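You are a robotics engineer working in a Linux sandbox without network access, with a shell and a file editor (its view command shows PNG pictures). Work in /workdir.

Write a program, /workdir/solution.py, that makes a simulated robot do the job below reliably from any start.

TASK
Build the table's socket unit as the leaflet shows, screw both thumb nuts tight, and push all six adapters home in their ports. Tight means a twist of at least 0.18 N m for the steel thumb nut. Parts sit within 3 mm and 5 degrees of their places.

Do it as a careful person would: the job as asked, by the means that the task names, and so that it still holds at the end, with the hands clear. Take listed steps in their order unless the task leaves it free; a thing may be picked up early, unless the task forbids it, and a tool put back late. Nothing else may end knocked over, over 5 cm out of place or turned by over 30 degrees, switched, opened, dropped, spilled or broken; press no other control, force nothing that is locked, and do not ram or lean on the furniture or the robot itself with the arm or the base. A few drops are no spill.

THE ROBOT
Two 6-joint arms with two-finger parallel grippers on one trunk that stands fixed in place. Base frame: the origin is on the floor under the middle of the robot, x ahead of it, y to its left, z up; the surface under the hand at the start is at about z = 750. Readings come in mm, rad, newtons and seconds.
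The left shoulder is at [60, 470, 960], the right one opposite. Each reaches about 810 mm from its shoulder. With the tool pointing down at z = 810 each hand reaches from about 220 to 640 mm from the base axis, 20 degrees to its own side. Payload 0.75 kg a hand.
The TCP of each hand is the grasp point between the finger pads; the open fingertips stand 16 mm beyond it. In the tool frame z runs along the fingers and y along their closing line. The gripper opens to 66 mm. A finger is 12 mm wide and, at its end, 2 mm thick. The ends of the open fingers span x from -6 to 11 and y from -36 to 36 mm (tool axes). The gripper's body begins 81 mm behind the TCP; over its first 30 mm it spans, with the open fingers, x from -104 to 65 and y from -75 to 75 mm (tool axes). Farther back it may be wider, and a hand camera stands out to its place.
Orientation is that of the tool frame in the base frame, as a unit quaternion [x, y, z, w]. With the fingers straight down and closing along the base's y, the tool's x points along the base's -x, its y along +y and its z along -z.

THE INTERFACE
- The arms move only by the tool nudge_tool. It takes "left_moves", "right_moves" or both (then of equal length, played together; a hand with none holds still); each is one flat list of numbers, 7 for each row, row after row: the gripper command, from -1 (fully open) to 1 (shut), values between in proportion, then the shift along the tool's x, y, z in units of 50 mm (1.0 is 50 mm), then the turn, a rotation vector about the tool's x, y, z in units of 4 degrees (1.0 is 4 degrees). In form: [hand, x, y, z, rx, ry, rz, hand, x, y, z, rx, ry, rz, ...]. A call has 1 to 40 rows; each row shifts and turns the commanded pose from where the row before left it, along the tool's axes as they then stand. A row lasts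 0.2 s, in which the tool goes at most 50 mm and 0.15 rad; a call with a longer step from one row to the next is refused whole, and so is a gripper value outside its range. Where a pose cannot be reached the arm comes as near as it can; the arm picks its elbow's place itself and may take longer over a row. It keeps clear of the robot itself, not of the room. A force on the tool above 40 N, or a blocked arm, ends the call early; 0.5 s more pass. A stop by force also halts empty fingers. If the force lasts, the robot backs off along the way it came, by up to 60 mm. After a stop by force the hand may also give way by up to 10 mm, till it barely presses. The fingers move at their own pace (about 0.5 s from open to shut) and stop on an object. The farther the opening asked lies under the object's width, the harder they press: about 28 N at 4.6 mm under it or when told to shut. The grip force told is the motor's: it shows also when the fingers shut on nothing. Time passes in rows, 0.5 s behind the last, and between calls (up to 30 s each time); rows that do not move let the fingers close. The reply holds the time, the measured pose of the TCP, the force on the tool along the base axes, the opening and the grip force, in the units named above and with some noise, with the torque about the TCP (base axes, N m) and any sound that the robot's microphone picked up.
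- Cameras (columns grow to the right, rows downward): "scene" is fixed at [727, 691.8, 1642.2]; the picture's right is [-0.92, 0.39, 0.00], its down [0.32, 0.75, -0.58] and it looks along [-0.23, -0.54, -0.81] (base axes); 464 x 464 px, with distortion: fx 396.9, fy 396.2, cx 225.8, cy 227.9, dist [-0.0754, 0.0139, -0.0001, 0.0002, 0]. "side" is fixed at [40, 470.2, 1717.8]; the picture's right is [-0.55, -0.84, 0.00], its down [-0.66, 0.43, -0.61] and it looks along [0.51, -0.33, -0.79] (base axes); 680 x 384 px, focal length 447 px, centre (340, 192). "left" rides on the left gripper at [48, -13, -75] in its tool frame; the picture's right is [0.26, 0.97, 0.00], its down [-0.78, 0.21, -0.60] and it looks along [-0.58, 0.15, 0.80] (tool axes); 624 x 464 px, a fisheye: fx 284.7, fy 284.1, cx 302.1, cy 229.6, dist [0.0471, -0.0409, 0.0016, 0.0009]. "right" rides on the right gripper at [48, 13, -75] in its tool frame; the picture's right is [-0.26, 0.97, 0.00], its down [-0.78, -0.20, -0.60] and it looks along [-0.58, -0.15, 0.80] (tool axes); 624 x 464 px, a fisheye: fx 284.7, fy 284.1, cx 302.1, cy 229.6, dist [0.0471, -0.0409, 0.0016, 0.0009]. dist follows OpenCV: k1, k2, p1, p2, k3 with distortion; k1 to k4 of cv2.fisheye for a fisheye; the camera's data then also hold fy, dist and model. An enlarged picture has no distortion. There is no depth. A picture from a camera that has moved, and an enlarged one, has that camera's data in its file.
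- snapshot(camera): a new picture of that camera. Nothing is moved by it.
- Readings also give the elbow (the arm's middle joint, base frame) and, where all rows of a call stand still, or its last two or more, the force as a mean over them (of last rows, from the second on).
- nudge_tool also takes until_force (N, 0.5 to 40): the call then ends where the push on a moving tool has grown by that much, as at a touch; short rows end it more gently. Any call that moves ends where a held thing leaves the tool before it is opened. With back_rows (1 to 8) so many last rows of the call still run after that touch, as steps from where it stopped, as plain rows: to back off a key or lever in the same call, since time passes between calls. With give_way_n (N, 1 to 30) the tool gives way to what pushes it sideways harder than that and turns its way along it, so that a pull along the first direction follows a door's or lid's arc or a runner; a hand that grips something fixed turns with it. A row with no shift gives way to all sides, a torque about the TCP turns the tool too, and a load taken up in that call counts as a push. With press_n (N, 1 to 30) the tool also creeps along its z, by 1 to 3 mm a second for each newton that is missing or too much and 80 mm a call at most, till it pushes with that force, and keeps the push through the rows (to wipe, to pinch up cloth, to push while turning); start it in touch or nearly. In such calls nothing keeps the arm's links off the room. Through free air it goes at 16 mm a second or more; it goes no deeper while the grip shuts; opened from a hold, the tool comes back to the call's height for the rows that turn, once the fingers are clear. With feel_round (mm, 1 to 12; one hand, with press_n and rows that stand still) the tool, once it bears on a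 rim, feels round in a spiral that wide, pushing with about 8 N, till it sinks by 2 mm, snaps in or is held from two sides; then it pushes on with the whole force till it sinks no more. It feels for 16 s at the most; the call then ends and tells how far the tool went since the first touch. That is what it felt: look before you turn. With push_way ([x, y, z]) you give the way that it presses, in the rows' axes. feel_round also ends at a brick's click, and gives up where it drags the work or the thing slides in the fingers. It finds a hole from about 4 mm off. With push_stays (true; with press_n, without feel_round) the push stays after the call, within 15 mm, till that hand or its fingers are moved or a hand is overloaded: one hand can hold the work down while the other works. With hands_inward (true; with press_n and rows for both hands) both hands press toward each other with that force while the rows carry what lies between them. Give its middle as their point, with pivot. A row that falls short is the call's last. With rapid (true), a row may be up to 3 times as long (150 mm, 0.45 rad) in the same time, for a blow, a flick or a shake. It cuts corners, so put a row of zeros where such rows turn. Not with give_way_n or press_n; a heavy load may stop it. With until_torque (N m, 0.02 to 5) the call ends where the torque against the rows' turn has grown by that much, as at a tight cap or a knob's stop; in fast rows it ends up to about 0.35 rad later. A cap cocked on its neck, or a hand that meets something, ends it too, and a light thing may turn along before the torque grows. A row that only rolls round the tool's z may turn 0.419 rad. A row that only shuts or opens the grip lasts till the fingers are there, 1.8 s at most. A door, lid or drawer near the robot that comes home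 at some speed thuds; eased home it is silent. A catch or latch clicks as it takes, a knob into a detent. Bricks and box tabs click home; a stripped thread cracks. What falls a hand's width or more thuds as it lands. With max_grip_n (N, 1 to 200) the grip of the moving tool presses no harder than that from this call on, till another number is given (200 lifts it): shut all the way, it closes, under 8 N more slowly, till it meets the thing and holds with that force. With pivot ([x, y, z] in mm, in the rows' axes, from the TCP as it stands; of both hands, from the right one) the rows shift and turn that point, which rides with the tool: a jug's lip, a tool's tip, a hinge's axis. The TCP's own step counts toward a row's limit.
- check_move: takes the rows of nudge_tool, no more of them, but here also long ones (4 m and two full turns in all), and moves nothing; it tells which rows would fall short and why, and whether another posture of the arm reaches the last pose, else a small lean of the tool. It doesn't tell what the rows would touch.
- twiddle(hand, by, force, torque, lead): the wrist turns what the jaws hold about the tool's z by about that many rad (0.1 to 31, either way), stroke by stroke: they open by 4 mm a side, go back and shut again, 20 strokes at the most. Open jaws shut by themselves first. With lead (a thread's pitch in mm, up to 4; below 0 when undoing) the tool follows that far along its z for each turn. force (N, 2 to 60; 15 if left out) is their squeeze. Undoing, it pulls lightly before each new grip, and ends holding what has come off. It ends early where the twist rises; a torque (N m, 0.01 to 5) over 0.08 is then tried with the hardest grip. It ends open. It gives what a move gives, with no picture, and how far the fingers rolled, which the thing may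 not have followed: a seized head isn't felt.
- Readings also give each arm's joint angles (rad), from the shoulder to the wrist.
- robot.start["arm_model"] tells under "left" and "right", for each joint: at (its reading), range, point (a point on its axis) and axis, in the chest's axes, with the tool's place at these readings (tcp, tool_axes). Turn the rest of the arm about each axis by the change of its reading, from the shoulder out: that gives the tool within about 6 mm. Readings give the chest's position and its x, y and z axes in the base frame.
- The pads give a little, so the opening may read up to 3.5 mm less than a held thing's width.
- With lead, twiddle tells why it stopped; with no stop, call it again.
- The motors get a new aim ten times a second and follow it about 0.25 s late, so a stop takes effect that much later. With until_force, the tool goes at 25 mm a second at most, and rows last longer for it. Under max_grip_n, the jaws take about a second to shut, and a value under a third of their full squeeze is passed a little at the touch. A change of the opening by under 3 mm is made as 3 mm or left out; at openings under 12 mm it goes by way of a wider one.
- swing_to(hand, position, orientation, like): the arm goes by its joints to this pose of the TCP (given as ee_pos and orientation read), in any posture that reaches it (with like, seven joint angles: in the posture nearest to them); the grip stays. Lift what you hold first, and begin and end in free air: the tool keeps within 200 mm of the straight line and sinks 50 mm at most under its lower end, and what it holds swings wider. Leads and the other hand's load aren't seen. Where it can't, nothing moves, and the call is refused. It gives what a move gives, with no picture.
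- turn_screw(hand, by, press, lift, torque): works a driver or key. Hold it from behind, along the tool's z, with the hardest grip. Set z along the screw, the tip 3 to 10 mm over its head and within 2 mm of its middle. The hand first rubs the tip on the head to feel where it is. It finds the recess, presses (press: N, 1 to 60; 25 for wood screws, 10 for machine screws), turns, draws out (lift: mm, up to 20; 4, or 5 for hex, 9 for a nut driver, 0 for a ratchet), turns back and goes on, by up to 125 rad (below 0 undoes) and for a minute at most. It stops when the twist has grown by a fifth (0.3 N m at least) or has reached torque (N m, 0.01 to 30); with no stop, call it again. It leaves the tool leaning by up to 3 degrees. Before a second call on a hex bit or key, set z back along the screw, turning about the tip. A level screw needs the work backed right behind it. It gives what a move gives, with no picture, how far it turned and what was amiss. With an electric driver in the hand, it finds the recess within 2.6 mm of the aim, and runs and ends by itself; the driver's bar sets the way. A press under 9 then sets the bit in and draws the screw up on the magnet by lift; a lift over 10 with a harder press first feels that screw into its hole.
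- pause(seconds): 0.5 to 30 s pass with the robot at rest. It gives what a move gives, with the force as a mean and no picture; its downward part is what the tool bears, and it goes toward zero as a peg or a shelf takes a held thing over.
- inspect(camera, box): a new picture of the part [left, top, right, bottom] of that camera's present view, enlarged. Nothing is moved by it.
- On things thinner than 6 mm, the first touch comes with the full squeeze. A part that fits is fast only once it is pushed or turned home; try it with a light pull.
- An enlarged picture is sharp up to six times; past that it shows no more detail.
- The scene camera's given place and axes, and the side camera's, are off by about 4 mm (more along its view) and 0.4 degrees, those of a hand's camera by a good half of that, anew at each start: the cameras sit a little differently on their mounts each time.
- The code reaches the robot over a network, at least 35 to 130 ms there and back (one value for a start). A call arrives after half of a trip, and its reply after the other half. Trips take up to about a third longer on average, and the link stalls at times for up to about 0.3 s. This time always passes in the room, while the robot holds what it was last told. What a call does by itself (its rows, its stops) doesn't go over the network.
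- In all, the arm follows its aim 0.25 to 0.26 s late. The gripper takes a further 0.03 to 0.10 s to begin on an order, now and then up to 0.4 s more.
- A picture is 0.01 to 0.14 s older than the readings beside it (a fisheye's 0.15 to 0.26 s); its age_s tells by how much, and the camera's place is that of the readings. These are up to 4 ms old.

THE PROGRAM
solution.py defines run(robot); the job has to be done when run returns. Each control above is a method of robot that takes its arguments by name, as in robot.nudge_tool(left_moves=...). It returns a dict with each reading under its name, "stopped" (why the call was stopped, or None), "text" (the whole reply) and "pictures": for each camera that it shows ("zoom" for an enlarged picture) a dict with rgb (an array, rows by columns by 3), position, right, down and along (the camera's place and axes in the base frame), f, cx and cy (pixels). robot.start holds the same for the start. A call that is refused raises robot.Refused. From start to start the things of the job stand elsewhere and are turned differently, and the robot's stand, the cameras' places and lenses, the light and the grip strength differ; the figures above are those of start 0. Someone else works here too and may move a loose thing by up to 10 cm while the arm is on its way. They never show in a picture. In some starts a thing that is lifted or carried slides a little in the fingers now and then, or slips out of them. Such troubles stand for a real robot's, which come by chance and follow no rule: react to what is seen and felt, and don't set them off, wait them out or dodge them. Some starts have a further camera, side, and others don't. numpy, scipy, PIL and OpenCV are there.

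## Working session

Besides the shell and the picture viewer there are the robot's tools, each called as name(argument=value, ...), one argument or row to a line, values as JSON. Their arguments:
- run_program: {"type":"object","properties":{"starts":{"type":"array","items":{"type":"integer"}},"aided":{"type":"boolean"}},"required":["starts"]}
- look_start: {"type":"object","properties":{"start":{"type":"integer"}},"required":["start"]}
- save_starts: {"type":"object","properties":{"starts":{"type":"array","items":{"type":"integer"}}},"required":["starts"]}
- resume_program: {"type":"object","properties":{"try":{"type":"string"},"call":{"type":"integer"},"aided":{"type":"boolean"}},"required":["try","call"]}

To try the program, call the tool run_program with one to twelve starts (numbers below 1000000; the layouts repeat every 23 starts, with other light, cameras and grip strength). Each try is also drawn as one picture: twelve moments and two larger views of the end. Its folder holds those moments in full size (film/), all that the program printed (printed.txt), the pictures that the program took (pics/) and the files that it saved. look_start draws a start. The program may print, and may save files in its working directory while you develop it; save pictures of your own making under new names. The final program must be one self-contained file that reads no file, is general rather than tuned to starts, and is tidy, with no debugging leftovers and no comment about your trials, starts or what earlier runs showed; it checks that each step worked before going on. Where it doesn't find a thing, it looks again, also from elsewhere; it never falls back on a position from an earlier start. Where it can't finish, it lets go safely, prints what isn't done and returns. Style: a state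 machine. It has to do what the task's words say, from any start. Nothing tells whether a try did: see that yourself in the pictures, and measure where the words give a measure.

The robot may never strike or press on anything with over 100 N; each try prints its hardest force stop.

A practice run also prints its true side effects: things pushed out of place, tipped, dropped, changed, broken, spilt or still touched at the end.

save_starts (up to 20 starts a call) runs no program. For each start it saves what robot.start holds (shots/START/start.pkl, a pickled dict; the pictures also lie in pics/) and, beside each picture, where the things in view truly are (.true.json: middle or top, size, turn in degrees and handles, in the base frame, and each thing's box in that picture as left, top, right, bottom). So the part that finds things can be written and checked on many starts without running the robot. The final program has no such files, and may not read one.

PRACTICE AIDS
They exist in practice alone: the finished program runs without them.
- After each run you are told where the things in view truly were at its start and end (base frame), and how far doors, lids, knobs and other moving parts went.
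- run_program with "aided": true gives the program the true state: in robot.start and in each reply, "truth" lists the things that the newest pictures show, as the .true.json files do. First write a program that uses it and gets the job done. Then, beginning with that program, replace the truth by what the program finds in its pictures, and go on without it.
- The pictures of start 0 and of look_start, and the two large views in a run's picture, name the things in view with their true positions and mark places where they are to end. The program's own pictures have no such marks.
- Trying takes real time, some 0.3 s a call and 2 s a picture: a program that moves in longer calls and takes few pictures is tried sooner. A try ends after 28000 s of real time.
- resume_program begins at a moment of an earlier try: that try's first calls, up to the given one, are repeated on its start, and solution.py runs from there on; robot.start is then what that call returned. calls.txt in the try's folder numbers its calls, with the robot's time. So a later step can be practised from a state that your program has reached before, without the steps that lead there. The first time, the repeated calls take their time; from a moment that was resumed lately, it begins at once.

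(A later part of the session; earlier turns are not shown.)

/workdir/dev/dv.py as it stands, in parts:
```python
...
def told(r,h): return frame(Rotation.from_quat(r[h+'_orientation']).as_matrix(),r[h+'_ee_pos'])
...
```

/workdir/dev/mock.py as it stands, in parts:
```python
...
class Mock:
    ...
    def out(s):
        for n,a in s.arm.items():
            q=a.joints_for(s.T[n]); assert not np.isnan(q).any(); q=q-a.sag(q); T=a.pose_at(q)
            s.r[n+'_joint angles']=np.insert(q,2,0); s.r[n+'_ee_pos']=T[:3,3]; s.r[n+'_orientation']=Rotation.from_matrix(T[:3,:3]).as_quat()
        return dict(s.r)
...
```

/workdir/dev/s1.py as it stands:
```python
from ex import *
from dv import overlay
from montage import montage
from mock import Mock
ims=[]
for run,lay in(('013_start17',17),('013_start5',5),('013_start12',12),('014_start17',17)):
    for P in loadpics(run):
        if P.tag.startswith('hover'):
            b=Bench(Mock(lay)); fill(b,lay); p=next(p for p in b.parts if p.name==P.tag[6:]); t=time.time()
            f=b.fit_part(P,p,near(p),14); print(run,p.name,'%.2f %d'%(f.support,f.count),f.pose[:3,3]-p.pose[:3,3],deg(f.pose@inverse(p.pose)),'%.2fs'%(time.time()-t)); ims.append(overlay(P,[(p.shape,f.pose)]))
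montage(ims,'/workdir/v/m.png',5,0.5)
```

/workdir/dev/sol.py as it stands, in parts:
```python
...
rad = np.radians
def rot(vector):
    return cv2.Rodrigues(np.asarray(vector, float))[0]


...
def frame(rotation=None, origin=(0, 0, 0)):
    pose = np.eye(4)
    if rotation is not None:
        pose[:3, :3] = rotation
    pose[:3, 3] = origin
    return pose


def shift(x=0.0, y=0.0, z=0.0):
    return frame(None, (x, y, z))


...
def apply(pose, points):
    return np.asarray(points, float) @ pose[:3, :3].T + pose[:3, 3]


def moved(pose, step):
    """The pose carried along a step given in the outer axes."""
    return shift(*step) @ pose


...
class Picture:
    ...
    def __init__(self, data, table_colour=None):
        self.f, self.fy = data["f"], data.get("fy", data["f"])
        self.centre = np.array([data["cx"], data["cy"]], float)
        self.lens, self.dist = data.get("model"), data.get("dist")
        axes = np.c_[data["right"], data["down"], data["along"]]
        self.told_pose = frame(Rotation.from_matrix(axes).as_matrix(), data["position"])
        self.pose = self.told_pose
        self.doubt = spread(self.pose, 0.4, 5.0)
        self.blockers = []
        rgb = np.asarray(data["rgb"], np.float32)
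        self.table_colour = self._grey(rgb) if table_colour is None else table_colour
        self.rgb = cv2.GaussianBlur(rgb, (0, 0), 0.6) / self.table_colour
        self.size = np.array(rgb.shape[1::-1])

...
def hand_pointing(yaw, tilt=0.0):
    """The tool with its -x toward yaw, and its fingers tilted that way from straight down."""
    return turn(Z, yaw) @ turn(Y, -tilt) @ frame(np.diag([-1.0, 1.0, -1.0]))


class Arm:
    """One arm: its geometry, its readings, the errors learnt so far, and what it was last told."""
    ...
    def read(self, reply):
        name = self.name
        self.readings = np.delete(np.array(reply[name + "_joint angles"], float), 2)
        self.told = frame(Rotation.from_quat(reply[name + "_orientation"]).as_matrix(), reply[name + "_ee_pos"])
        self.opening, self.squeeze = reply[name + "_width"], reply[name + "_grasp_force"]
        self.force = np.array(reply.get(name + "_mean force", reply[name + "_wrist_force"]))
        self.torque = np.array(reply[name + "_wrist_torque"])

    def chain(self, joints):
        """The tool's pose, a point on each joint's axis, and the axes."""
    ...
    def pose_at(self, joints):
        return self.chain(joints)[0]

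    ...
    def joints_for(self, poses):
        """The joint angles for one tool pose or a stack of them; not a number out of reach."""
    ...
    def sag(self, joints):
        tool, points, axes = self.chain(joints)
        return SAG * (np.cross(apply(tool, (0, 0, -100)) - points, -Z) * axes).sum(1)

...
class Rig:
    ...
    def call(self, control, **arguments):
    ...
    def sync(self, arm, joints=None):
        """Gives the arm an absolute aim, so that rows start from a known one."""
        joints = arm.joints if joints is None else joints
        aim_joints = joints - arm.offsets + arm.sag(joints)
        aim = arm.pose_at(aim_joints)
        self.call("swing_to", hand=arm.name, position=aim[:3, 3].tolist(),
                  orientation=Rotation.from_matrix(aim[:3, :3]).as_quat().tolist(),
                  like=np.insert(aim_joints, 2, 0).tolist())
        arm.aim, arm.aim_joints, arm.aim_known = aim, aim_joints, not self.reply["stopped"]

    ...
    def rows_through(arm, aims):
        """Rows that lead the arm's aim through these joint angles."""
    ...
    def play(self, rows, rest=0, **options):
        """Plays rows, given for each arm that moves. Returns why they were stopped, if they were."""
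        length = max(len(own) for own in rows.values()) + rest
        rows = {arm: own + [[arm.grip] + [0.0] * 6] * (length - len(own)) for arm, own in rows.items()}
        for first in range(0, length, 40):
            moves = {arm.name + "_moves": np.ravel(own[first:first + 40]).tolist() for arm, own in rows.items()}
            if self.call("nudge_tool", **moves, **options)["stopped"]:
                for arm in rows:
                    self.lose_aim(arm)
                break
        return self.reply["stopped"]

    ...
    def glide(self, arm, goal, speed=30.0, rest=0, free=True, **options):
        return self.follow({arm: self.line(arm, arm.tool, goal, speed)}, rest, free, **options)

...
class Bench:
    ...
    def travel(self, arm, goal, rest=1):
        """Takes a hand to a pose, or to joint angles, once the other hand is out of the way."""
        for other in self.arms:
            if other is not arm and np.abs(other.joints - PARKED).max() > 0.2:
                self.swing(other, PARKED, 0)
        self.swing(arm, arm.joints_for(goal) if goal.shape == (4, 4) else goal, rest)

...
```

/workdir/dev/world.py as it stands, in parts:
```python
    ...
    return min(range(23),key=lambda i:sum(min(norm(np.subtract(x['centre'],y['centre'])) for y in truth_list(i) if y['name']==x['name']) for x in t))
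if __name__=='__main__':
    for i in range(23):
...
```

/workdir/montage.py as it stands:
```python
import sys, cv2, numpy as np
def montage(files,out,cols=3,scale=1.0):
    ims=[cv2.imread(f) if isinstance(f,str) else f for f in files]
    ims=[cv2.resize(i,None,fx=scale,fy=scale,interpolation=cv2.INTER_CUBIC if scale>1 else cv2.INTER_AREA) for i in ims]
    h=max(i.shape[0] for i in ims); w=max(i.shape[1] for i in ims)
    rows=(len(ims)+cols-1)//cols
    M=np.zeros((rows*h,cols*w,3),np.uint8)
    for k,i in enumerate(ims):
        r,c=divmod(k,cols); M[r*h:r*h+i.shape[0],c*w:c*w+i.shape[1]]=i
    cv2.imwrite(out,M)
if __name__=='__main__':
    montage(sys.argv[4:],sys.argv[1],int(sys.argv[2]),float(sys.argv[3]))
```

View /workdir/v/m.png

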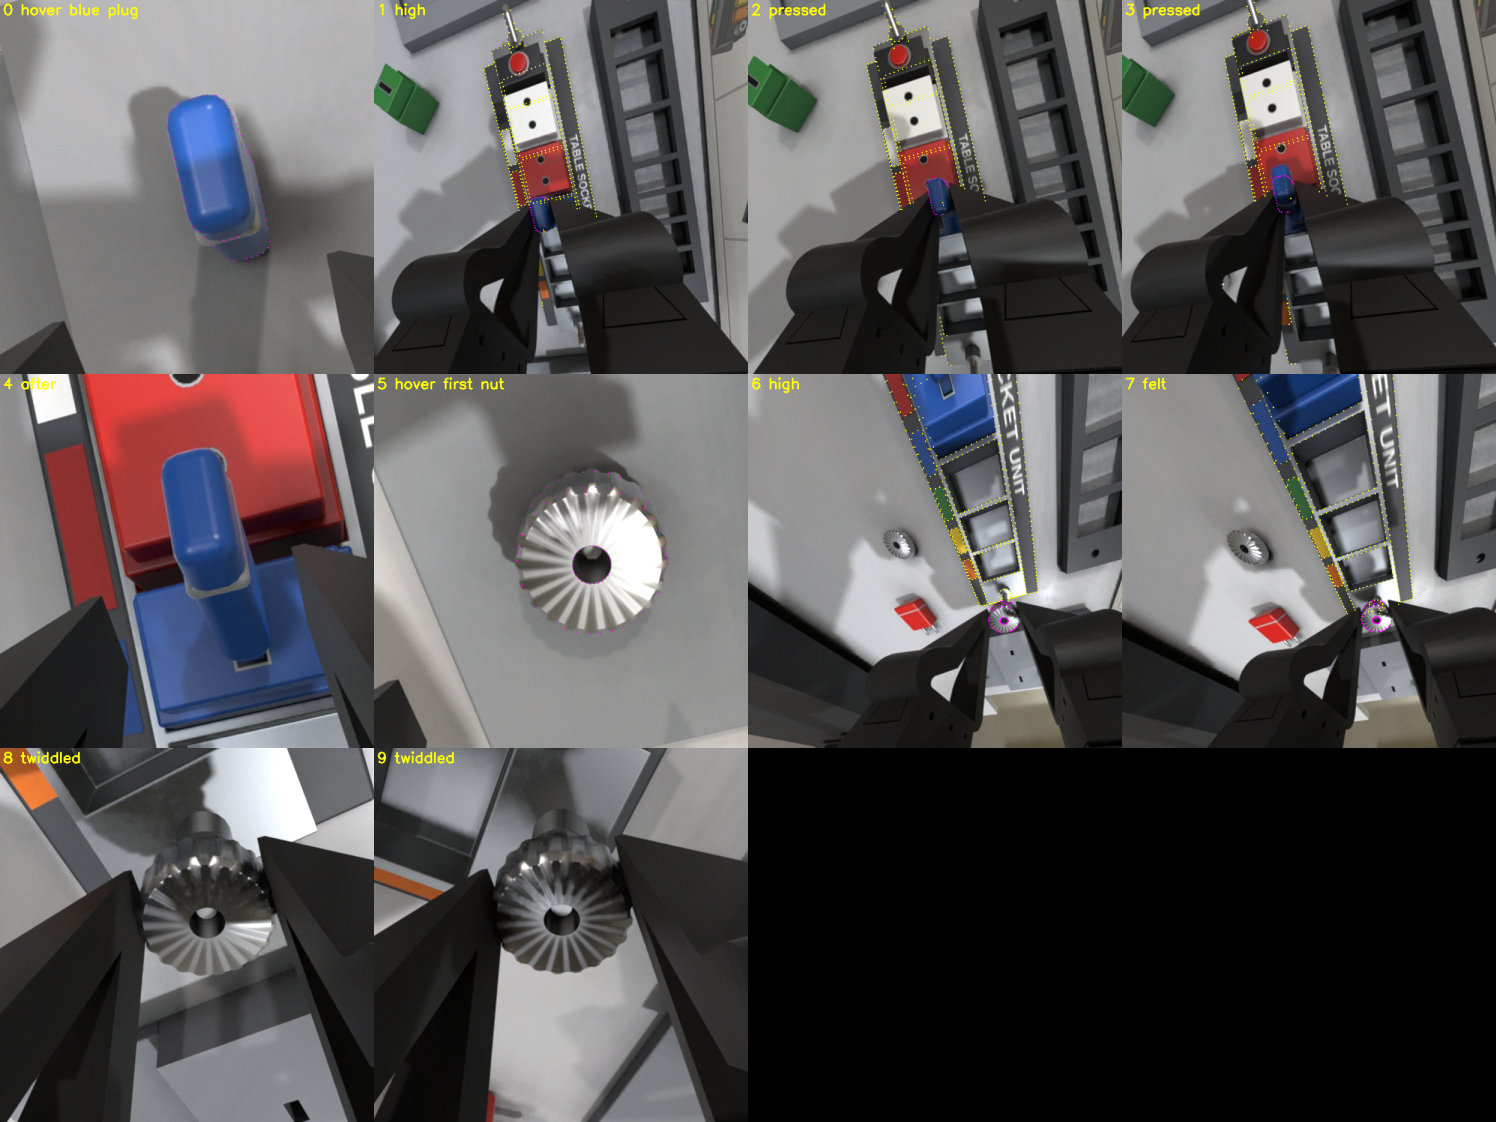

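```bash
cd /workdir
cat > dev/k1.py <<'E'
from hz import *
def replay(run,lay):
    L=pickle.load(open(f'/workdir/runs/{run}/log.pkl','rb')); st=pickle.load(open(f'/workdir/shots/{lay}/start.pkl','rb')); A={n:Arm(n,st) for n in('left','right')}; aim={'left':None,'right':None}; out=[]
    for n,name,kw,r in L:
        if name=='swing_to': aim[kw['hand']]=frame(Rotation.from_quat(kw['orientation']).as_matrix(),kw['position']); hs=[kw['hand']]
        elif name=='nudge_tool':
            hs=[h for h in A if h+'_moves' in kw]
            for h in hs:
                if 'press_n' in kw or r['stopped']: aim[h]=None
                if aim[h] is not None:
                    for row in np.reshape(kw[h+'_moves'],(-1,7)): aim[h]=aim[h]@frame(rot(row[4:]*rad(4)),row[1:4]*50)
        else:
            if 'hand' in kw: aim[kw['hand']]=None
            continue
        for h in hs:
            if aim[h] is None: continue
            a=A[h]; a.read(r); qa=a.joints_for(aim[h]); qm=a.joints_for(a.told); T,pts,ax=a.chain(qm)
            Fv=np.array(r[h+'_wrist_force']); M=np.array(r[h+'_wrist_torque'])
            tau=np.array([ax[k]@(np.cross((T[:3,3]-pts[k])/1000,Fv)+M) for k in range(6)])
            grav=np.array([ax[k]@np.cross((apply(T,(0,0,-100))-pts[k])/1000,-Z) for k in range(6)])
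            out.append(dict(n=n,h=h,qa=qa,q=a.readings,qm=qm,tau=tau,grav=grav,sag=a.sag(qm),t=r['time_s'],name=name,rows=len(kw.get(h+'_moves',[]))//7,T=T))
    return out
if __name__=='__main__':
  for run,lay in(('013_start5',5),('013_start12',12),('013_start17',17),('015_start17',17)):
    D=replay(run,lay)
    for h in('left','right'):
        d=[x for x in D if x['h']==h]
        if len(d)<20: continue
        e=np.array([x['qa']-x['qm'] for x in d]); tau=np.array([x['tau'] for x in d]); g=np.array([x['grav'] for x in d]); print(run,h,len(d),'qm-q rms',(np.array([x['qm']-x['q'] for x in d]).std(0)*1000))
        for k in range(6):
            A=np.c_[e[:,k],g[:,k],np.ones(len(d))]; c=np.linalg.lstsq(A,tau[:,k],rcond=None)[0]; print('  j',k,'K',c.round(2),'res %.3f'%(tau[:,k]-A@c).std(),'tau sd %.2f'%tau[:,k].std(),'e sd %.1f'%(e[:,k].std()*1000))
E
cd dev; python3 k1.py
```

```text
013_start5 left 97 qm-q rms [0.74 1.06 1.9  1.27 1.83 1.43]
  j 0 K [-49.42   0.    -0.04] res 1.165 tau sd 1.18 e sd 3.6
  j 1 K [-107.92   -4.47    0.32] res 2.177 tau sd 2.84 e sd 16.6
  j 2 K [-205.15    1.09   -1.83] res 2.591 tau sd 2.98 e sd 7.2
  j 3 K [-12.64  -1.81  -0.02] res 0.298 tau sd 0.30 e sd 4.0
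  j 4 K [-81.83   5.47   0.06] res 2.385 tau sd 2.44 e sd 5.8
  j 5 K [-1.76  0.   -0.  ] res 0.042 tau sd 0.04 e sd 4.8
013_start12 left 72 qm-q rms [0.68 0.96 1.42 1.02 1.73 1.25]
  j 0 K [-37.34   0.    -0.05] res 0.529 tau sd 0.54 e sd 2.5
  j 1 K [-90.67   0.93  -2.13] res 2.116 tau sd 2.59 e sd 16.4
  j 2 K [-322.61   -2.64   -2.36] res 2.003 tau sd 2.97 e sd 6.9
  j 3 K [ 2.71  2.21 -0.02] res 0.191 tau sd 0.19 e sd 3.1
  j 4 K [ 5.55 19.36 -0.12] res 2.240 tau sd 2.25 e sd 5.5
  j 5 K [-0.  0. -0.] res 0.045 tau sd 0.05 e sd 4.2
013_start17 left 99 qm-q rms [0.74 1.1  1.91 1.51 1.84 1.4 ]
  j 0 K [-4.32  0.   -0.05] res 1.051 tau sd 1.05 e sd 2.8
  j 1 K [-84.55  -2.71   0.01] res 2.219 tau sd 2.58 e sd 15.2
  j 2 K [-226.81   -8.77    1.45] res 2.871 tau sd 3.46 e sd 8.6
  j 3 K [-10.57   0.65   0.03] res 0.228 tau sd 0.23 e sd 3.9
  j 4 K [-89.26  -0.44   0.26] res 2.693 tau sd 2.74 e sd 5.4
  j 5 K [-1.37  0.   -0.01] res 0.048 tau sd 0.05 e sd 4.3
015_start17 right 32 qm-q rms [0.55 0.63 1.29 1.35 1.18 1.45]
  j 0 K [-0.13  0.    0.13] res 1.129 tau sd 1.13 e sd 1.9
  j 1 K [-64.46  -1.26   0.05] res 1.332 tau sd 1.59 e sd 13.9
  j 2 K [-204.87   -7.01    1.28] res 2.474 tau sd 2.78 e sd 6.1
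  j 3 K [-24.08   3.31   0.07] res 0.221 tau sd 0.27 e sd 4.5
  j 4 K [-160.14  -43.3     0.4 ] res 2.218 tau sd 2.40 e sd 4.5
  j 5 K [ 1.45  0.   -0.  ] res 0.059 tau sd 0.06 e sd 4.5
```

```bash
cd /workdir; cat > dev/k2.py <<'E'
from k1 import *
st=pickle.load(open(f'/workdir/shots/5/start.pkl','rb'))
for run,lay,h in(('013_start5',5,'left'),('013_start12',12,'left'),('013_start17',17,'left')):
    D=[x for x in replay(run,lay) if x['h']==h]; R={n:r for n,_,_,r in pickle.load(open(f'/workdir/runs/{run}/log.pkl','rb'))}; a=Arm(h,st)
    for mode in('tcp3','wrist3'):
        tau=[];e=[];g=[];M=[]
        for x in D:
            T,pts,ax=a.chain(x['qm']); r=R[x['n']]; Fv=np.array(r[h+'_wrist_force']); p=T[:3,3] if mode=='tcp3' else pts[3]
            tau.append([ax[k]@np.cross((p-pts[k])/1000,Fv) for k in range(3)]+[ax[k]@np.array(r[h+'_wrist_torque']) for k in (3,4,5)]); e.append(x['qa']-x['q']); g.append(x['grav'])
        tau,e,g=map(np.array,(tau,e,g)); print(run,mode)
        for k in range(6):
            A=np.c_[e[:,k],g[:,k],np.ones(len(e))]; c=np.linalg.lstsq(A,tau[:,k],rcond=None)[0]; print('  j',k,'K',c.round(2),'res %.3f'%(tau[:,k]-A@c).std(),'tau sd %.2f'%tau[:,k].std(),'e sd %.1f'%(e[:,k].std()*1000))
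D=[x for x in replay('013_start5',5) if x['h']=='left']; R={n:r for n,_,_,r in pickle.load(open(f'/workdir/runs/013_start5/log.pkl','rb'))}
for x in D:
    if 33<x['n']<52: r=R[x['n']]; print(x['n'],x['rows'],(x['q']*1000).round(),((x['qa']-x['q']-x['sag'])*1000).round(),r['left_wrist_force'],r['left_wrist_torque'])
E
cd dev; python3 k2.py
```

```text
013_start5 tcp3
  j 0 K [-45.18   0.    -0.08] res 1.206 tau sd 1.22 e sd 3.6
  j 1 K [-112.93   -4.99    0.23] res 2.323 tau sd 3.02 e sd 16.6
  j 2 K [-225.88    0.51   -1.36] res 2.724 tau sd 3.11 e sd 6.7
  j 3 K [-6.2   0.8   0.03] res 0.085 tau sd 0.09 e sd 4.0
  j 4 K [-13.64  -0.47   0.07] res 0.252 tau sd 0.26 e sd 5.3
  j 5 K [-2.45  0.   -0.  ] res 0.042 tau sd 0.04 e sd 4.5
013_start5 wrist3
  j 0 K [-66.3    0.    -0.11] res 0.370 tau sd 0.44 e sd 3.6
  j 1 K [-190.57   -7.34   -0.02] res 1.059 tau sd 3.40 e sd 16.6
  j 2 K [-106.32   -3.82    0.38] res 1.289 tau sd 1.48 e sd 6.7
  j 3 K [-6.2   0.8   0.03] res 0.085 tau sd 0.09 e sd 4.0
  j 4 K [-13.64  -0.47   0.07] res 0.252 tau sd 0.26 e sd 5.3
  j 5 K [-2.45  0.   -0.  ] res 0.042 tau sd 0.04 e sd 4.5
013_start12 tcp3
  j 0 K [-33.88   0.    -0.07] res 0.513 tau sd 0.52 e sd 2.6
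  j 1 K [-99.56   0.77  -2.42] res 2.264 tau sd 2.79 e sd 16.4
  j 2 K [-344.08    1.75   -3.09] res 2.111 tau sd 3.09 e sd 6.5
  j 3 K [-20.24   0.68   0.05] res 0.089 tau sd 0.11 e sd 3.0
  j 4 K [-31.93  -2.46   0.06] res 0.242 tau sd 0.30 e sd 5.6
  j 5 K [-0.22  0.   -0.  ] res 0.045 tau sd 0.05 e sd 4.1
013_start12 wrist3
  j 0 K [-34.98   0.    -0.06] res 0.304 tau sd 0.32 e sd 2.6
  j 1 K [-187.88   -5.44   -0.68] res 1.200 tau sd 3.31 e sd 16.4
  j 2 K [-142.95    1.26   -1.54] res 1.176 tau sd 1.51 e sd 6.5
  j 3 K [-20.24   0.68   0.05] res 0.089 tau sd 0.11 e sd 3.0
  j 4 K [-31.93  -2.46   0.06] res 0.242 tau sd 0.30 e sd 5.6
  j 5 K [-0.22  0.   -0.  ] res 0.045 tau sd 0.05 e sd 4.1
013_start17 tcp3
  j 0 K [-20.02   0.    -0.07] res 1.053 tau sd 1.05 e sd 3.0
  j 1 K [-87.01  -2.85  -0.14] res 2.340 tau sd 2.70 e sd 15.2
  j 2 K [-236.67   -6.92    1.38] res 2.876 tau sd 3.53 e sd 8.7
  j 3 K [-8.72  0.01 -0.  ] res 0.080 tau sd 0.09 e sd 4.0
  j 4 K [-7.28  2.05 -0.01] res 0.231 tau sd 0.24 e sd 5.4
  j 5 K [-1.21  0.   -0.01] res 0.048 tau sd 0.05 e sd 4.1
013_start17 wrist3
  j 0 K [-41.42   0.     0.01] res 0.312 tau sd 0.34 e sd 3.0
  j 1 K [-185.42   -3.64   -1.89] res 0.880 tau sd 2.98 e sd 15.2
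  j 2 K [-85.48  -2.26   0.3 ] res 1.221 tau sd 1.43 e sd 8.7
  j 3 K [-8.72  0.01 -0.  ] res 0.080 tau sd 0.09 e sd 4.0
  j 4 K [-7.28  2.05 -0.01] res 0.231 tau sd 0.24 e sd 5.4
  j 5 K [-1.21  0.   -0.01] res 0.048 tau sd 0.05 e sd 4.1
34 3 [ 611.  883.  869.  150. 1318. -929.] [-4. 17.  4.  6.  0. -6.] [1.9, -1.7, 4.4] [0.24, 0.21, -0.06]
36 5 [ 611.  908.  897.  152. 1265. -937.] [-4. 13. 10.  8. -3. -7.] [1.9, -1.8, 3.6] [0.23, 0.19, -0.01]
37 1 [ 611.  915.  897.  154. 1265. -941.] [ 3. 11. 10.  6. -3. -3.] [1.8, -1.3, 2.7] [0.17, 0.07, -0.03]
38 1 [ 611.  915.  899.  159. 1265. -944.] [  3. -14.   8.   1.  -3.   0.] [16.0, -10.7, -1.4] [0.13, 0.23, -0.07]
39 1 [ 611.  915.  904.  157. 1262. -944.] [ -6. -17.   3.   3.  -0.   0.] [19.8, -13.9, -3.6] [0.15, 0.24, -0.09]
40 1 [ 609.  915.  901.  157. 1271. -944.] [ -4. -24.   6.   3.  -9.   0.] [1.5, -0.9, -6.5] [-0.19, -0.22, 0.02]
41 1 [ 611.  913.  895.  157. 1267. -942.] [  2. -22.  -3.   3.  -5.  -2.] [4.4, -3.0, -6.4] [0.08, 0.27, -0.03]
43 1 [ 613.  909.  895.  155. 1262. -942.] [  1. -18.  -2.   5.  -0.  -2.] [15.0, -9.3, -4.8] [0.08, 0.29, -0.09]
44 1 [ 613.  913.  895.  157. 1262. -942.] [ 1. 15. -2.  3. -0. -2.] [-7.7, 6.4, 2.1] [0.26, 0.21, -0.04]
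45 1 [ 613.  916.  895.  155. 1257. -941.] [ 1. 16. -3.  5.  5. -3.] [-10.9, 7.8, 0.1] [-0.23, -0.17, 0.05]
46 1 [ 609.  908.  902.  155. 1260. -944.] [ -3. -21.   8.   5.   2.   0.] [19.1, -13.4, -4.1] [-0.04, -0.13, 0.02]
47 1 [ 609.  911.  902.  157. 1265. -944.] [ 4. 14.  8.  3. -3.  0.] [1.7, -0.5, 4.0] [0.27, 0.18, -0.05]
48 4 [ 613.  908.  922.  159. 1237. -942.] [  2. -20.   8.   4.  -1.   3.] [20.5, -12.5, -2.7] [0.14, 0.28, -0.04]
49 5 [ 611.  906.  925.  164. 1232. -948.] [ 4. 26. 10. -0. -9. -3.] [-7.9, 6.2, 10.6] [0.17, 0.32, -0.08]
50 7 [ 611.  902.  932.  166. 1213. -946.] [  4.  38.   8. -10.  -3.   3.] [-0.9, 1.7, 17.5] [0.14, 0.66, -0.07]
```

```bash
cd /workdir; cat > solution.py <<'E'
import sys; sys.path.insert(0,'/workdir/dev')
from ex import *
@logged
def run(robot):
    spy=G['spy']=Spy(robot); rig=Rig(spy); a=rig.right; D=[]
    for x in rig.arms: rig.sync(x)
    travel(rig,rig.left,PARK,BLIND)
    T=shift(500,-30,880)@hand_pointing(rad(90),rad(30)); a.grip=1.0
    travel(rig,a,T,BLIND,rest=3)
    def note(tag):
        r=rig.reply; D.append(dict(tag=tag,qa=a.aim_joints.copy(),q=a.readings.copy(),told=a.told.copy(),F=a.force.copy(),F1=r['right_wrist_force'],M=a.torque.copy(),t=r['time_s']))
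    for k in range(4): rig.call('pause',seconds=0.5); note('still')
    q0=a.aim_joints.copy()
    for j,step,n in((0,.002,4),(1,.005,7),(2,.003,6),(3,.003,5),(4,.003,5),(5,.004,3)):
        for k in list(range(1,n+1))+list(range(n-1,-n-1,-1))+list(range(-n+1,1)):
            q=q0.copy(); q[j]+=k*step; rig.play({a:rig.rows_through(a,[q])},2); note(j)
    pickle.dump(D,open('D.pkl','wb'))
    # contact on the bare table
    T=shift(300,-20,766+8)@hand_pointing(rad(90),rad(35)); travel(rig,a,moved(T,(0,0,60)),BLIND); rig.glide(a,moved(T,(0,0,10)),rest=2)
    for k in range(14):
        q=a.joints_for(moved(a.aim,(0,0,-3))); rig.play({a:rig.rows_through(a,[q])},2); note('down')
        if a.force[2]>18: break
    q0=a.aim_joints.copy()
    for j,step in((0,.015),(1,.008),(2,.008),(3,.02),(4,.015)):
        for k in (1,2,1,0,-1,-2,-1,0):
            q=q0.copy(); q[j]+=k*step
            if rig.play({a:rig.rows_through(a,[q])},2): print('stopped'); break
            note(10+j)
    pickle.dump(D,open('D.pkl','wb'))
E
```

```text
(no output)
```

run_program(
  starts=[17,4],
)

```text
start 17: the program ran to its end; ended at 227 s after 178 calls; force stops 0; side effects: none; picture: runs/016_start17/film.png
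truly, at the start (base frame, mm): switch module middle [568.0, 416.0, 772.0], turned -99.0 degrees; mains module middle [420.0, 345.0, 776.0], turned -90.0 degrees; mains module middle [401.0, 32.0, 771.0], turned -56.0 degrees; data module middle [600.0, 360.0, 776.0], turned -90.0 degrees; video module middle [378.0, 143.0, 771.0], turned 130.0 degrees; network module middle [691.0, 361.0, 771.0], turned 45.0 degrees; audio module middle [600.0, 305.0, 776.0], turned -90.0 degrees; socket hood middle [621.0, 13.0, 760.0], turned -90.0 degrees; charger middle [711.0, -355.0, 761.0], turned -134.0 degrees; charger middle [372.0, -157.0, 761.0], turned -178.0 degrees; memory stick middle [500.0, -255.0, 790.0], turned -90.0 degrees; video receiver middle [555.0, -345.0, 795.0], turned -90.0 degrees; network adapter middle [605.0, -345.0, 788.0], turned -90.0 degrees; audio receiver middle [555.0, -255.0, 786.0], turned -90.0 degrees; steel thumb nut middle [413.0, -66.0, 758.0], turned 113.0 degrees; steel thumb nut middle [420.0, -340.0, 766.0], turned -90.0 degrees
truly, at the end (base frame, mm): switch module middle [568.0, 416.0, 772.0], turned -99.0 degrees; mains module middle [420.0, 345.0, 776.0], turned -90.0 degrees; mains module middle [401.0, 32.0, 771.0], turned -56.0 degrees; data module middle [600.0, 360.0, 776.0], turned -90.0 degrees; video module middle [378.0, 143.0, 771.0], turned 130.0 degrees; network module middle [691.0, 361.0, 771.0], turned 45.0 degrees; audio module middle [600.0, 305.0, 776.0], turned -90.0 degrees; socket hood middle [621.0, 13.0, 760.0], turned -90.0 degrees; charger middle [711.0, -355.0, 761.0], turned -134.0 degrees; charger middle [372.0, -157.0, 761.0], turned -178.0 degrees; memory stick middle [500.0, -255.0,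 790.0], turned -90.0 degrees; video receiver middle [555.0, -345.0, 795.0], turned -90.0 degrees; network adapter middle [605.0, -345.0, 788.0], turned -90.0 degrees; audio receiver middle [555.0, -255.0, 786.0], turned -90.0 degrees; steel thumb nut middle [413.0, -66.0, 758.0], turned 113.0 degrees; steel thumb nut middle [420.0, -340.0, 766.0], turned -90.0 degrees

start 4: the program ran to its end; ended at 213 s after 179 calls; force stops 0; side effects: none; picture: runs/016_start4/film.png
truly, at the start (base frame, mm): switch module middle [472.0, 45.0, 772.0], turned -88.0 degrees; mains module middle [470.0, 245.0, 776.0], turned -90.0 degrees; mains module middle [593.0, 317.0, 771.0], turned 93.0 degrees; data module middle [650.0, 260.0, 776.0], turned -90.0 degrees; video module middle [470.0, 150.0, 776.0], turned -90.0 degrees; network module middle [493.0, 318.0, 771.0], turned -14.0 degrees; audio module middle [650.0, 205.0, 776.0], turned -90.0 degrees; socket hood middle [669.0, -75.0, 760.0], turned -89.0 degrees; charger middle [435.0, -506.0, 761.0], turned 12.0 degrees; charger middle [423.0, -313.0, 766.0], turned -2.0 degrees; memory stick middle [550.0, -355.0, 790.0], turned -90.0 degrees; video receiver middle [605.0, -445.0, 795.0], turned -90.0 degrees; network adapter middle [655.0, -445.0, 788.0], turned -90.0 degrees; audio receiver middle [605.0, -355.0, 786.0], turned -90.0 degrees; steel thumb nut middle [428.0, -245.0, 758.0], turned 147.0 degrees; steel thumb nut middle [470.0, -440.0, 766.0], turned -90.0 degrees
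truly, at the end (base frame, mm): switch module middle [472.0, 45.0, 772.0], turned -88.0 degrees; mains module middle [470.0, 245.0, 776.0], turned -90.0 degrees; mains module middle [593.0, 317.0, 771.0], turned 93.0 degrees; data module middle [650.0, 260.0, 776.0], turned -90.0 degrees; video module middle [470.0, 150.0, 776.0], turned -90.0 degrees; network module middle [493.0, 318.0, 771.0], turned -14.0 degrees; audio module middle [650.0, 205.0, 776.0], turned -90.0 degrees; socket hood middle [669.0, -75.0, 760.0], turned -89.0 degrees; charger middle [435.0, -506.0, 761.0], turned 12.0 degrees; charger middle [423.0, -313.0, 766.0], turned -2.0 degrees; memory stick middle [550.0, -355.0, 790.0], turned -90.0 degrees; video receiver middle [605.0, -445.0, 795.0], turned -90.0 degrees; network adapter middle [655.0, -445.0, 788.0], turned -90.0 degrees; audio receiver middle [605.0, -355.0, 786.0], turned -90.0 degrees; steel thumb nut middle [428.0, -245.0, 758.0], turned 147.0 degrees; steel thumb nut middle [470.0, -440.0, 766.0], turned -90.0 degrees
```

```bash
cd /workdir; cat > dev/k3.py <<'E'
from hz import *
st=pickle.load(open(f'/workdir/shots/5/start.pkl','rb')); a=Arm('right',st)
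def taus(x,at='wrist'):
    T,pts,ax=a.chain(x['q']); p=pts[3] if at=='wrist' else T[:3,3]
    return np.array([ax[k]@np.cross((p-pts[k])/1000,x['F']) for k in range(3)]+[ax[k]@x['M'] for k in (3,4,5)])
if __name__=='__main__':
  D=pickle.load(open(f'/workdir/runs/{sys.argv[1]}/D.pkl','rb')); q0=D[0]['qa']
  for x in D[:4]: print(x['q'],x['told'][:3,3],x['F'],x['F1'],x['M'])
  for j in range(6):
    d=[x for x in D if x['tag']==j]; print('joint',j)
    print(' aim',np.array([(x['qa'][j]-q0[j])*1000 for x in d]).round().astype(int))
    print(' q  ',np.array([(x['q'][j]-q0[j])*1000 for x in d]).round().astype(int))
    print(' tau',np.array([taus(x)[j]*(10 if j<3 else 100) for x in d]).round().astype(int))
    print(' others moved',(np.ptp([x['q'] for x in d],axis=0)*1000).round(),'tau sd',np.std([taus(x) for x in d],axis=0))
E
cd dev; python3 k3.py 016_start17
```

```text
[ 0.66  0.83  0.95  0.47  1.07 -1.09] [500.4 -31.  882.4] [-13.66 -11.02   0.82] [-14.6, -10.5, 1.9] [-0.1   0.02  0.06]
[ 0.66  0.83  0.95  0.47  1.07 -1.09] [500.7 -30.8 882.2] [-13.91 -10.51   0.88] [-14.5, -11.5, 0.2] [0.08 0.09 0.  ]
[ 0.66  0.83  0.95  0.47  1.07 -1.09] [500.8 -30.7 882.2] [-14.43 -11.53   0.18] [-13.8, -10.9, 1.4] [ 0.06  0.09 -0.01]
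[ 0.66  0.83  0.95  0.47  1.07 -1.09] [500.9 -30.6 882.3] [-13.51 -10.43   0.43] [-13.2, -10.8, 0.5] [0.1  0.07 0.02]
joint 0
 aim [ 2  4  6  8  6  4  2  0 -2 -4 -6 -8 -6 -4 -2  0]
 q   [-1  1  4  4  4  6  4  3  1 -3 -4 -6 -6 -6 -3 -3]
 tau [-2 -1 -3 -2 -3 -1  1  3  1  5  1  2  3 -2 -1 -3]
 others moved [12.  7. 11.  2.  7.  3.] tau sd [0.25 0.38 0.87 0.06 0.28 0.03]
joint 1
 aim [  5  10  15  20  25  30  35  30  25  20  15  10   5   0  -5 -10 -15 -20 -25 -30 -35 -30 -25 -20 -15 -10  -5   0]
 q   [16 21 21 34 34 41 42 42 42 42 42 42 42 41 35 32 30 23 21 16  9  9  8  8  8  8  8  8]
 tau [-13 -18 -18 -19 -18 -18 -22 -15  -3   3  10  17  30  30  36  35  42  37  43  41  38  34  36  29  13   3  -2 -13]
 others moved [ 2. 34. 14.  7. 18.  7.] tau sd [0.17 2.34 0.82 0.07 0.28 0.03]
joint 2
 aim [  3   6   9  12  15  18  15  12   9   6   3   0  -3  -6  -9 -12 -15 -18 -15 -12  -9  -6  -3   0]
 q   [ 13  16  16  23  23  28  28  18  11  11  11  11   4   7   6   2  -5 -15 -15 -13  -1  -1  -1   4]
 tau [-12   4  -9 -13   3  -8  -1  15  14  -6   0  12  13 -10  14   9  14  14   8 -13 -11   3  -6 -12]
 others moved [ 2.  7. 43.  5. 14.  5.] tau sd [0.15 0.43 1.04 0.08 0.29 0.04]
joint 3
 aim [  3   6   9  12  15  12   9   6   3   0  -3  -6  -9 -12 -15 -12  -9  -6  -3   0]
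 q   [  0   0   0   5   5   5   5   4   4   4  -5  -5  -5 -12 -12 -12 -14  -8  -8  -8]
 tau [-14  -7  -5 -11  -3 -12 -14  13  10  10   9   5   2  14  11  12  15 -11  -1  -2]
 others moved [ 2.  1. 12. 19.  9.  7.] tau sd [0.15 0.44 0.79 0.1  0.21 0.06]
joint 4
 aim [  3   6   9  12  15  12   9   6   3   0  -3  -6  -9 -12 -15 -12  -9  -6  -3   0]
 q   [ 4  4  4 18 18 18 18 11 11 13  2  2  1  1 -8 -8 -5 -5 -5 -5]
 tau [-29   9  11 -22 -20 -21 -21   1 -17 -24  17  11  36  35  23  21 -35 -26 -30   0]
 others moved [ 0.  1. 11.  3. 26.  2.] tau sd [0.21 0.49 0.69 0.08 0.22 0.03]
joint 5
 aim [  4   8  12   8   4   0  -4  -8 -12  -8  -4   0]
 q   [ -1  -1   9   9   9   6   6 -12 -12 -12  -1   0]
 tau [-1 -5  0 -1 -2  8  9 -6 -3 -3  3  2]
 others moved [ 0.  2. 13.  0. 15. 21.] tau sd [0.17 0.44 0.96 0.1  0.3  0.05]
```

```bash
cd /workdir/dev; python3 - <<'E'
from k3 import *
for run in('016_start17','016_start4'):
  D=pickle.load(open(f'/workdir/runs/{run}/D.pkl','rb')); q0=D[0]['qa']; print(run)
  d=[x for x in D if x['tag'] in(3,5)]
  for j in(1,2,4):
    print(j,' q  ',np.array([(x['q'][j]-q0[j])*1000 for x in d]).round().astype(int))
    print(j,' tau',np.array([taus(x)[j]*(10 if j<3 else 100) for x in d]).round().astype(int))
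  print('z',np.array([x['told'][2,3] for x in d]).round(1))
D=pickle.load(open(f'/workdir/runs/016_start17/D.pkl','rb'))
for x in D:
    if x['tag']=='down' or (x['tag']!='still' and x['tag']>=10): print(x['tag'],((x['qa']-x['q'])*1000).round().astype(int),x['told'][:3,3],x['F'].round(),x['M'],taus(x,'tcp')[:3].round(1))
E
```

```text
016_start17
1  q   [15 15 15 15 15 15 15 15 16 16 16 16 16 16 15 15 15 15 15 15 16 16 16 16 16 18 18 18 18 18 18 18]
1  tau [ -4  -5 -11  -9  -6  -2  -2  -5  -3  -3  -6  -4   0   3   5   5   5  -2  -2   2  -4  -4  -3  -3 -10 -12 -11  -4  -1   1   3  -2]
2  q   [ 6  6  2  4  4  4  4  6  6  6  6  6  7  9 13 14 14 13 13 13  7  7  7  6  2 -5 -6  4  4  6  7  6]
2  tau [-11  10  13  -7   2  -7  -8 -12 -11  -2   4  -3 -12 -11 -11 -11   5   6  -3   2  11  11  11   9   1  11  14 -12 -12 -12   1   7]
4  q   [ 2  6  8  2  2  2  2  1  1  1  4  4  4 -1 -1 -1 -1  2  2  2  2  2  6  6  8 16 16  2  2  1  2  2]
4  tau [ 34 -37 -33  12  -4  12  15  29  27  -3   8  13  32  38  33  33  -6  35  24   1 -33 -32 -36 -30  31 -35 -29  31  32  34 -33 -25]
z [881.3 880.9 881.9 881.8 881.7 881.6 881.5 881.2 881.  880.9 879.8 879.8 879.3 878.3 877.4 877.2 877.1 877.8 877.8 877.9 878.7 878.9 878.9 879.  880.3 882.5 882.6 879.8
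 879.6 879.  878.9 878.9]
016_start4
1  q   [15 15 15 15 15 15 15 15 15 15 15 15 15 16 16 16 16 16 16 16 18 18 18 18 18 18 16 18 18 18 18 18]
1  tau [ -2  -3  -7  -5  -8 -10  -7  -9 -10 -10  -9  -9  -8  -9  -9  -9  -7  -7  -6  -7   0   0  -1  -1   0   1  -7  -9  -3  -3   6   3]
2  q   [6 7 7 7 6 6 6 6 6 6 6 6 6 6 6 4 4 4 4 4 7 7 7 6 6 6 4 2 2 2 7 7]
2  tau [-13   2   6   6   3   2   4   7  -1  -5   1  -1  -1   1  -1  -2  -1   4   6   5   3   3   9   8  -5  -8  15  14 -12 -11 -12  -3]
4  q   [ 1  1  1  1  1  1  1  8  8  8  8  8  8  8  8  8  6  6  6  8  1  2  8  8  4  2  9 11  8  8  2  1]
4  tau [ 33 -19 -20 -19  -7  -2 -13  25  20  23  20  14  16  23  15  20  20 -11 -14 -15 -27 -26 -33 -31  34  34 -31 -35  32  30  31   2]
z [881.1 881.3 881.1 881.2 881.5 881.5 881.5 880.9 880.9 880.8 880.1 880.1 880.1 879.4 879.4 879.3 879.3 879.6 879.4 879.7 878.6 878.6 878.6 878.7 878.9 878.9 879.9 880.1
 880.3 880.2 878.3 878.3]
down [ -1  -5  -1  17  -2 -14] [299.5 -21.2 780.6] [ 0. -1.  5.] [-0.06  0.24  0.29] [-0.2 -2.4 -1.2]
down [ -1  -5  -2  19  -2 -16] [299.1 -21.3 777.3] [-1. -2.  5.] [-0.06  0.24  0.27] [ 0.  -1.9 -0.3]
down [ -1  -4  -2  21  -4 -19] [299.3 -21.4 775.2] [-1. -2.  5.] [-0.05  0.2   0.29] [-0.2 -2.1 -0.6]
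down [ -1  -1  -3  25  -4 -22] [299.  -21.7 772.8] [-1. -2.  5.] [-0.05  0.18  0.24] [-0.1 -2.  -0.6]
down [ -1  -1  -4  22  -4 -21] [298.9 -21.6 770. ] [-1. -3.  7.] [-0.06  0.16  0.27] [-0.1 -2.8 -0.6]
down [  1   5  -5  22  -5 -22] [299.3 -21.2 769.7] [-3. -6. 10.] [-0.1   0.17  0.26] [-0.2 -4.1 -0.4]
down [  1  12  -6  29  -7 -30] [299.7 -20.8 769.7] [ -6. -12.  18.] [-0.19  0.1   0.13] [-0.1 -6.4  0.5]
down [  2  17  -7  26 -10 -29] [300.2 -19.8 769.8] [ -8. -15.  22.] [-0.26  0.07  0.11] [-0.1 -7.9  0.3]
10 [ 17  17  -7  12 -10  -8] [300.4 -19.3 769.8] [ -4. -13.  20.] [-0.21  0.21  0.2 ] [-1.2 -7.7 -0.5]
10 [ 31  17  -6  20  -8 -20] [300.4 -19.4 769.6] [ -6. -18.  22.] [-0.25  0.02 -0.12] [-1.5 -7.4  1.3]
10 [ 16  15  -4  10 -10 -13] [300.5 -18.6 769.7] [ -5. -13.  19.] [-0.03  0.29  0.15] [-1. -7. -0.]
10 [  1  15  -4  19  -8 -24] [300.5 -18.5 769.7] [ -6. -11.  17.] [-0.06  0.28  0.03] [-0.1 -6.4  0.1]
10 [-13  13   0  10 -12 -19] [301.5 -18.1 769.9] [-7. -9. 17.] [0.04 0.38 0.12] [ 1.  -6.6 -0.4]
10 [-28  13   0  13 -12 -22] [301.5 -18.  769.9] [-7. -4. 14.] [-0.03  0.01 -0.12] [ 2.2 -5.8 -1. ]
10 [-13  13   0  13 -12 -22] [301.5 -18.  769.9] [-6. -6. 15.] [-0.04 -0.01 -0.21] [ 1.3 -5.9 -0.8]
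10 [  2  13   0  13 -10 -22] [301.4 -18.1 769.8] [-3. -8. 16.] [-0.06  0.41  0.12] [-0.7 -6.4 -1.3]
11 [  2  21  -2   1  -8 -10] [301.5 -18.1 769.8] [-5. -9. 20.] [-0.07 -0.03 -0.12] [-0.  -8.3 -1.5]
11 [  2  28   1  20 -12 -27] [301.5 -18.  769.8] [ -9. -14.  25.] [-0.14 -0.19 -0.35] [ 0.6 -9.3 -0.3]
11 [  2  20   1  22 -12 -31] [301.5 -18.  769.8] [ -8. -13.  23.] [-0.15 -0.08 -0.22] [ 0.3 -8.7 -0.5]
11 [  1  13   1  22 -10 -31] [301.4 -18.  769.8] [-3. -8. 16.] [-0.06  0.34  0.11] [-0.6 -6.6 -1.2]
11 [  1   5   0  15  -8 -20] [301.4 -18.  769.8] [-1. -4. 12.] [-0.11  0.18  0.19] [-0.6 -5.3 -1.7]
11 [  1  -3   0  12  -8 -12] [301.2 -18.  769.9] [1. 1. 3.] [-0.03  0.19  0.24] [-0.3 -2.1 -1.7]
11 [ 1  5 -2 10 -8 -8] [301.3 -18.  769.9] [-0. -2. 10.] [-0.09  0.24  0.22] [-0.4 -4.7 -1.9]
11 [ 1 13 -2  6 -8 -5] [301.3 -18.  769.9] [-5. -6. 13.] [ 0.   -0.17 -0.24] [ 0.8 -5.2 -0.6]
12 [ 1 13  4  5 -6 -5] [301.3 -18.1 769.8] [ 0. -1. 12.] [0.11 0.26 0.1 ] [-0.1 -5.8 -3.1]
12 [ 1 13 12  6 -6 -8] [301.3 -18.2 769.9] [ 1.  2. 11.] [ 0.15 -0.04 -0.07] [ 0.2 -5.9 -3.9]
12 [  1  13   6   8  -5 -12] [301.4 -18.1 769.8] [ 0. -0. 14.] [-0.03  0.15  0.22] [-0.1 -6.8 -3.8]
12 [  1  13  -2   6  -5 -10] [301.4 -17.9 769.8] [-4. -7. 17.] [-0.2  -0.21 -0.11] [-0.  -6.9 -1.6]
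12 [  1  12 -10  -4  -5   2] [301.6 -17.1 769.8] [ -6. -11.  18.] [-0.18  0.17  0.2 ] [-0.1 -6.7 -0.1]
12 [ -1  12 -15  13  -5 -17] [301.6 -16.9 769.8] [ -9. -15.  17.] [-0.11 -0.06 -0.21] [ 0.7 -5.1  2.1]
12 [ 1 10 -7 -4 -5  2] [302.1 -16.5 769.8] [-5. -8. 13.] [-0.07 -0.16 -0.25] [ 0.3 -5.  -0.2]
12 [ -1  12   3   8  -5 -15] [302.  -16.5 769.8] [-1. -2. 13.] [ 0.06  0.03 -0.02] [-0.1 -6.  -2.6]
13 [ 1 10  0  2 -5  2] [302.3 -16.5 769.9] [-2. -4. 12.] [-0.18 -0.23 -0.11] [-0.1 -5.6 -2. ]
13 [  1  10   0  20  -5 -17] [302.4 -16.6 769.9] [-1. -4. 11.] [0.07 0.25 0.22] [-0.5 -4.7 -1.6]
13 [  1  10   0   2  -5 -19] [302.4 -16.6 769.9] [-1. -3. 11.] [0.06 0.31 0.06] [-0.3 -4.8 -1.7]
13 [  1  10   0 -14  -5   2] [302.2 -16.5 769.8] [-2. -3. 12.] [-0.03  0.01 -0.08] [ 0.1 -5.6 -2.2]
13 [-1 12  3 -3 -5 -6] [301.9 -16.5 769.8] [-3. -2. 12.] [ 0.07  0.03 -0.18] [ 0.7 -5.3 -2. ]
13 [-3 12  5 -9 -5 -1] [301.7 -16.4 769.8] [-1.  1. 10.] [ 0.   -0.05 -0.06] [ 0.5 -5.2 -3.1]
13 [ -3  12   7  13  -5 -17] [301.7 -16.5 769.8] [-1.  1.  8.] [ 0.14  0.08 -0.09] [ 0.5 -4.3 -2.4]
13 [ -1  12   5  20  -5 -20] [302.  -16.4 769.8] [-1. -2. 12.] [-0.12 -0.26 -0.09] [-0.2 -5.8 -2.6]
14 [  2  10   7  12   0 -12] [302.1 -16.5 769.9] [-1. -0. 10.] [-0.04 -0.43 -0.13] [ 0.6 -5.  -2.6]
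14 [ 6  8  5 -2 10  1] [302.2 -16.6 770. ] [2. 4. 8.] [ 0.1  -0.37 -0.35] [-0.1 -4.8 -3.9]
14 [ 6  8  5 -4 -2  1] [302.2 -16.7 769.9] [ 1. -1. 12.] [0.13 0.24 0.09] [-0.6 -5.9 -3. ]
14 [  1  10   7  22 -12 -27] [302.1 -16.5 769.8] [-4. -6. 14.] [0.03 0.27 0.11] [ 0.3 -5.8 -1.1]
14 [ -1  12   5  19 -18 -26] [302.1 -16.4 769.7] [-3. -8. 19.] [-0.16  0.42  0.26] [-0.8 -8.  -2. ]
14 [ -5  12   3  20 -22 -26] [302.2 -16.1 769.7] [ -5. -11.  19.] [-0.14  0.47  0.13] [-0.2 -7.6 -0.7]
14 [ -5  12   3  20  -9 -26] [302.1 -16.2 769.7] [-5. -6. 15.] [-0.07 -0.28 -0.24] [ 0.6 -6.3 -1.3]
14 [ -3  12   3  17   2 -24] [302.2 -16.2 769.8] [-3. -3. 12.] [-0.09 -0.35 -0.12] [ 0.5 -5.3 -1.7]
```

```bash
cd /workdir; cat > solution.py <<'E'
import sys; sys.path.insert(0,'/workdir/dev')
from ex import *
@logged
def run(robot):
    spy=G['spy']=Spy(robot); rig=Rig(spy); a=rig.right; D=[]
    for x in rig.arms: rig.sync(x)
    travel(rig,rig.left,PARK,BLIND)
    T=shift(500,-30,880)@hand_pointing(rad(90),rad(30)); a.grip=1.0
    travel(rig,a,T,BLIND,rest=3)
    def note(tag):
        r=rig.reply; D.append(dict(tag=tag,qa=a.aim_joints.copy(),q=a.readings.copy(),told=a.told.copy(),F=a.force.copy(),F1=r['right_wrist_force'],M=a.torque.copy(),t=r['time_s']))
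    def sw(q):
        aim=a.pose_at(q); rig.call('swing_to',hand='right',position=aim[:3,3].tolist(),orientation=Rotation.from_matrix(aim[:3,:3]).as_quat().tolist(),like=np.insert(q,2,0).tolist()); a.aim,a.aim_joints=aim,q
    for k in range(10): rig.call('pause',seconds=1); note('pause')
    for k in range(12): rig.play({a:[]},2); note('zero')
    q0=a.aim_joints.copy()
    for k in range(12): sw(q0); note('swing')
    for k in range(12): sw(q0+[0,0,0,0,0,.004*(k%4)]); note('swing5')
    for k in range(12): rig.play({a:rig.rows_through(a,[q0+[0,0,0,0,0,.004*(k%4)]])},2); note('row5')
    for j,step,n in((2,.003,6),(4,.003,5)):
        for k in list(range(1,n+1))+list(range(n-1,-n-1,-1))+list(range(-n+1,1)):
            q=q0.copy(); q[j]+=k*step; sw(q); note(f'sw{j}')
    pickle.dump(D,open('D.pkl','wb'))
E
```

```text
(no output)
```

run_program(
  starts=[17],
)

```text
start 17: the program ran to its end; ended at 109 s after 106 calls; force stops 0; side effects: none; picture: runs/017_start17/film.png
truly, at the start (base frame, mm): switch module middle [568.0, 416.0, 772.0], turned -99.0 degrees; mains module middle [420.0, 345.0, 776.0], turned -90.0 degrees; mains module middle [401.0, 32.0, 771.0], turned -56.0 degrees; data module middle [600.0, 360.0, 776.0], turned -90.0 degrees; video module middle [378.0, 143.0, 771.0], turned 130.0 degrees; network module middle [691.0, 361.0, 771.0], turned 45.0 degrees; audio module middle [600.0, 305.0, 776.0], turned -90.0 degrees; socket hood middle [621.0, 13.0, 760.0], turned -90.0 degrees; charger middle [711.0, -355.0, 761.0], turned -134.0 degrees; charger middle [372.0, -157.0, 761.0], turned -178.0 degrees; memory stick middle [500.0, -255.0, 790.0], turned -90.0 degrees; video receiver middle [555.0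, -345.0, 795.0], turned -90.0 degrees; network adapter middle [605.0, -345.0, 788.0], turned -90.0 degrees; audio receiver middle [555.0, -255.0, 786.0], turned -90.0 degrees; steel thumb nut middle [413.0, -66.0, 758.0], turned 113.0 degrees; steel thumb nut middle [420.0, -340.0, 766.0], turned -90.0 degrees
truly, at the end (base frame, mm): switch module middle [568.0, 416.0, 772.0], turned -99.0 degrees; mains module middle [420.0, 345.0, 776.0], turned -90.0 degrees; mains module middle [401.0, 32.0, 771.0], turned -56.0 degrees; data module middle [600.0, 360.0, 776.0], turned -90.0 degrees; video module middle [378.0, 143.0, 771.0], turned 130.0 degrees; network module middle [691.0, 361.0, 771.0], turned 45.0 degrees; audio module middle [600.0, 305.0, 776.0], turned -90.0 degrees; socket hood middle [621.0, 13.0, 760.0], turned -90.0 degrees; charger middle [711.0, -355.0, 761.0], turned -134.0 degrees; charger middle [372.0, -157.0, 761.0], turned -178.0 degrees; memory stick middle [500.0, -255.0, 790.0], turned -90.0 degrees; video receiver middle [555.0, -345.0, 795.0], turned -90.0 degrees; network adapter middle [605.0, -345.0, 788.0], turned -90.0 degrees; audio receiver middle [555.0, -255.0, 786.0], turned -90.0 degrees; steel thumb nut middle [413.0, -66.0, 758.0], turned 113.0 degrees; steel thumb nut middle [420.0, -340.0, 766.0], turned -90.0 degrees
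```

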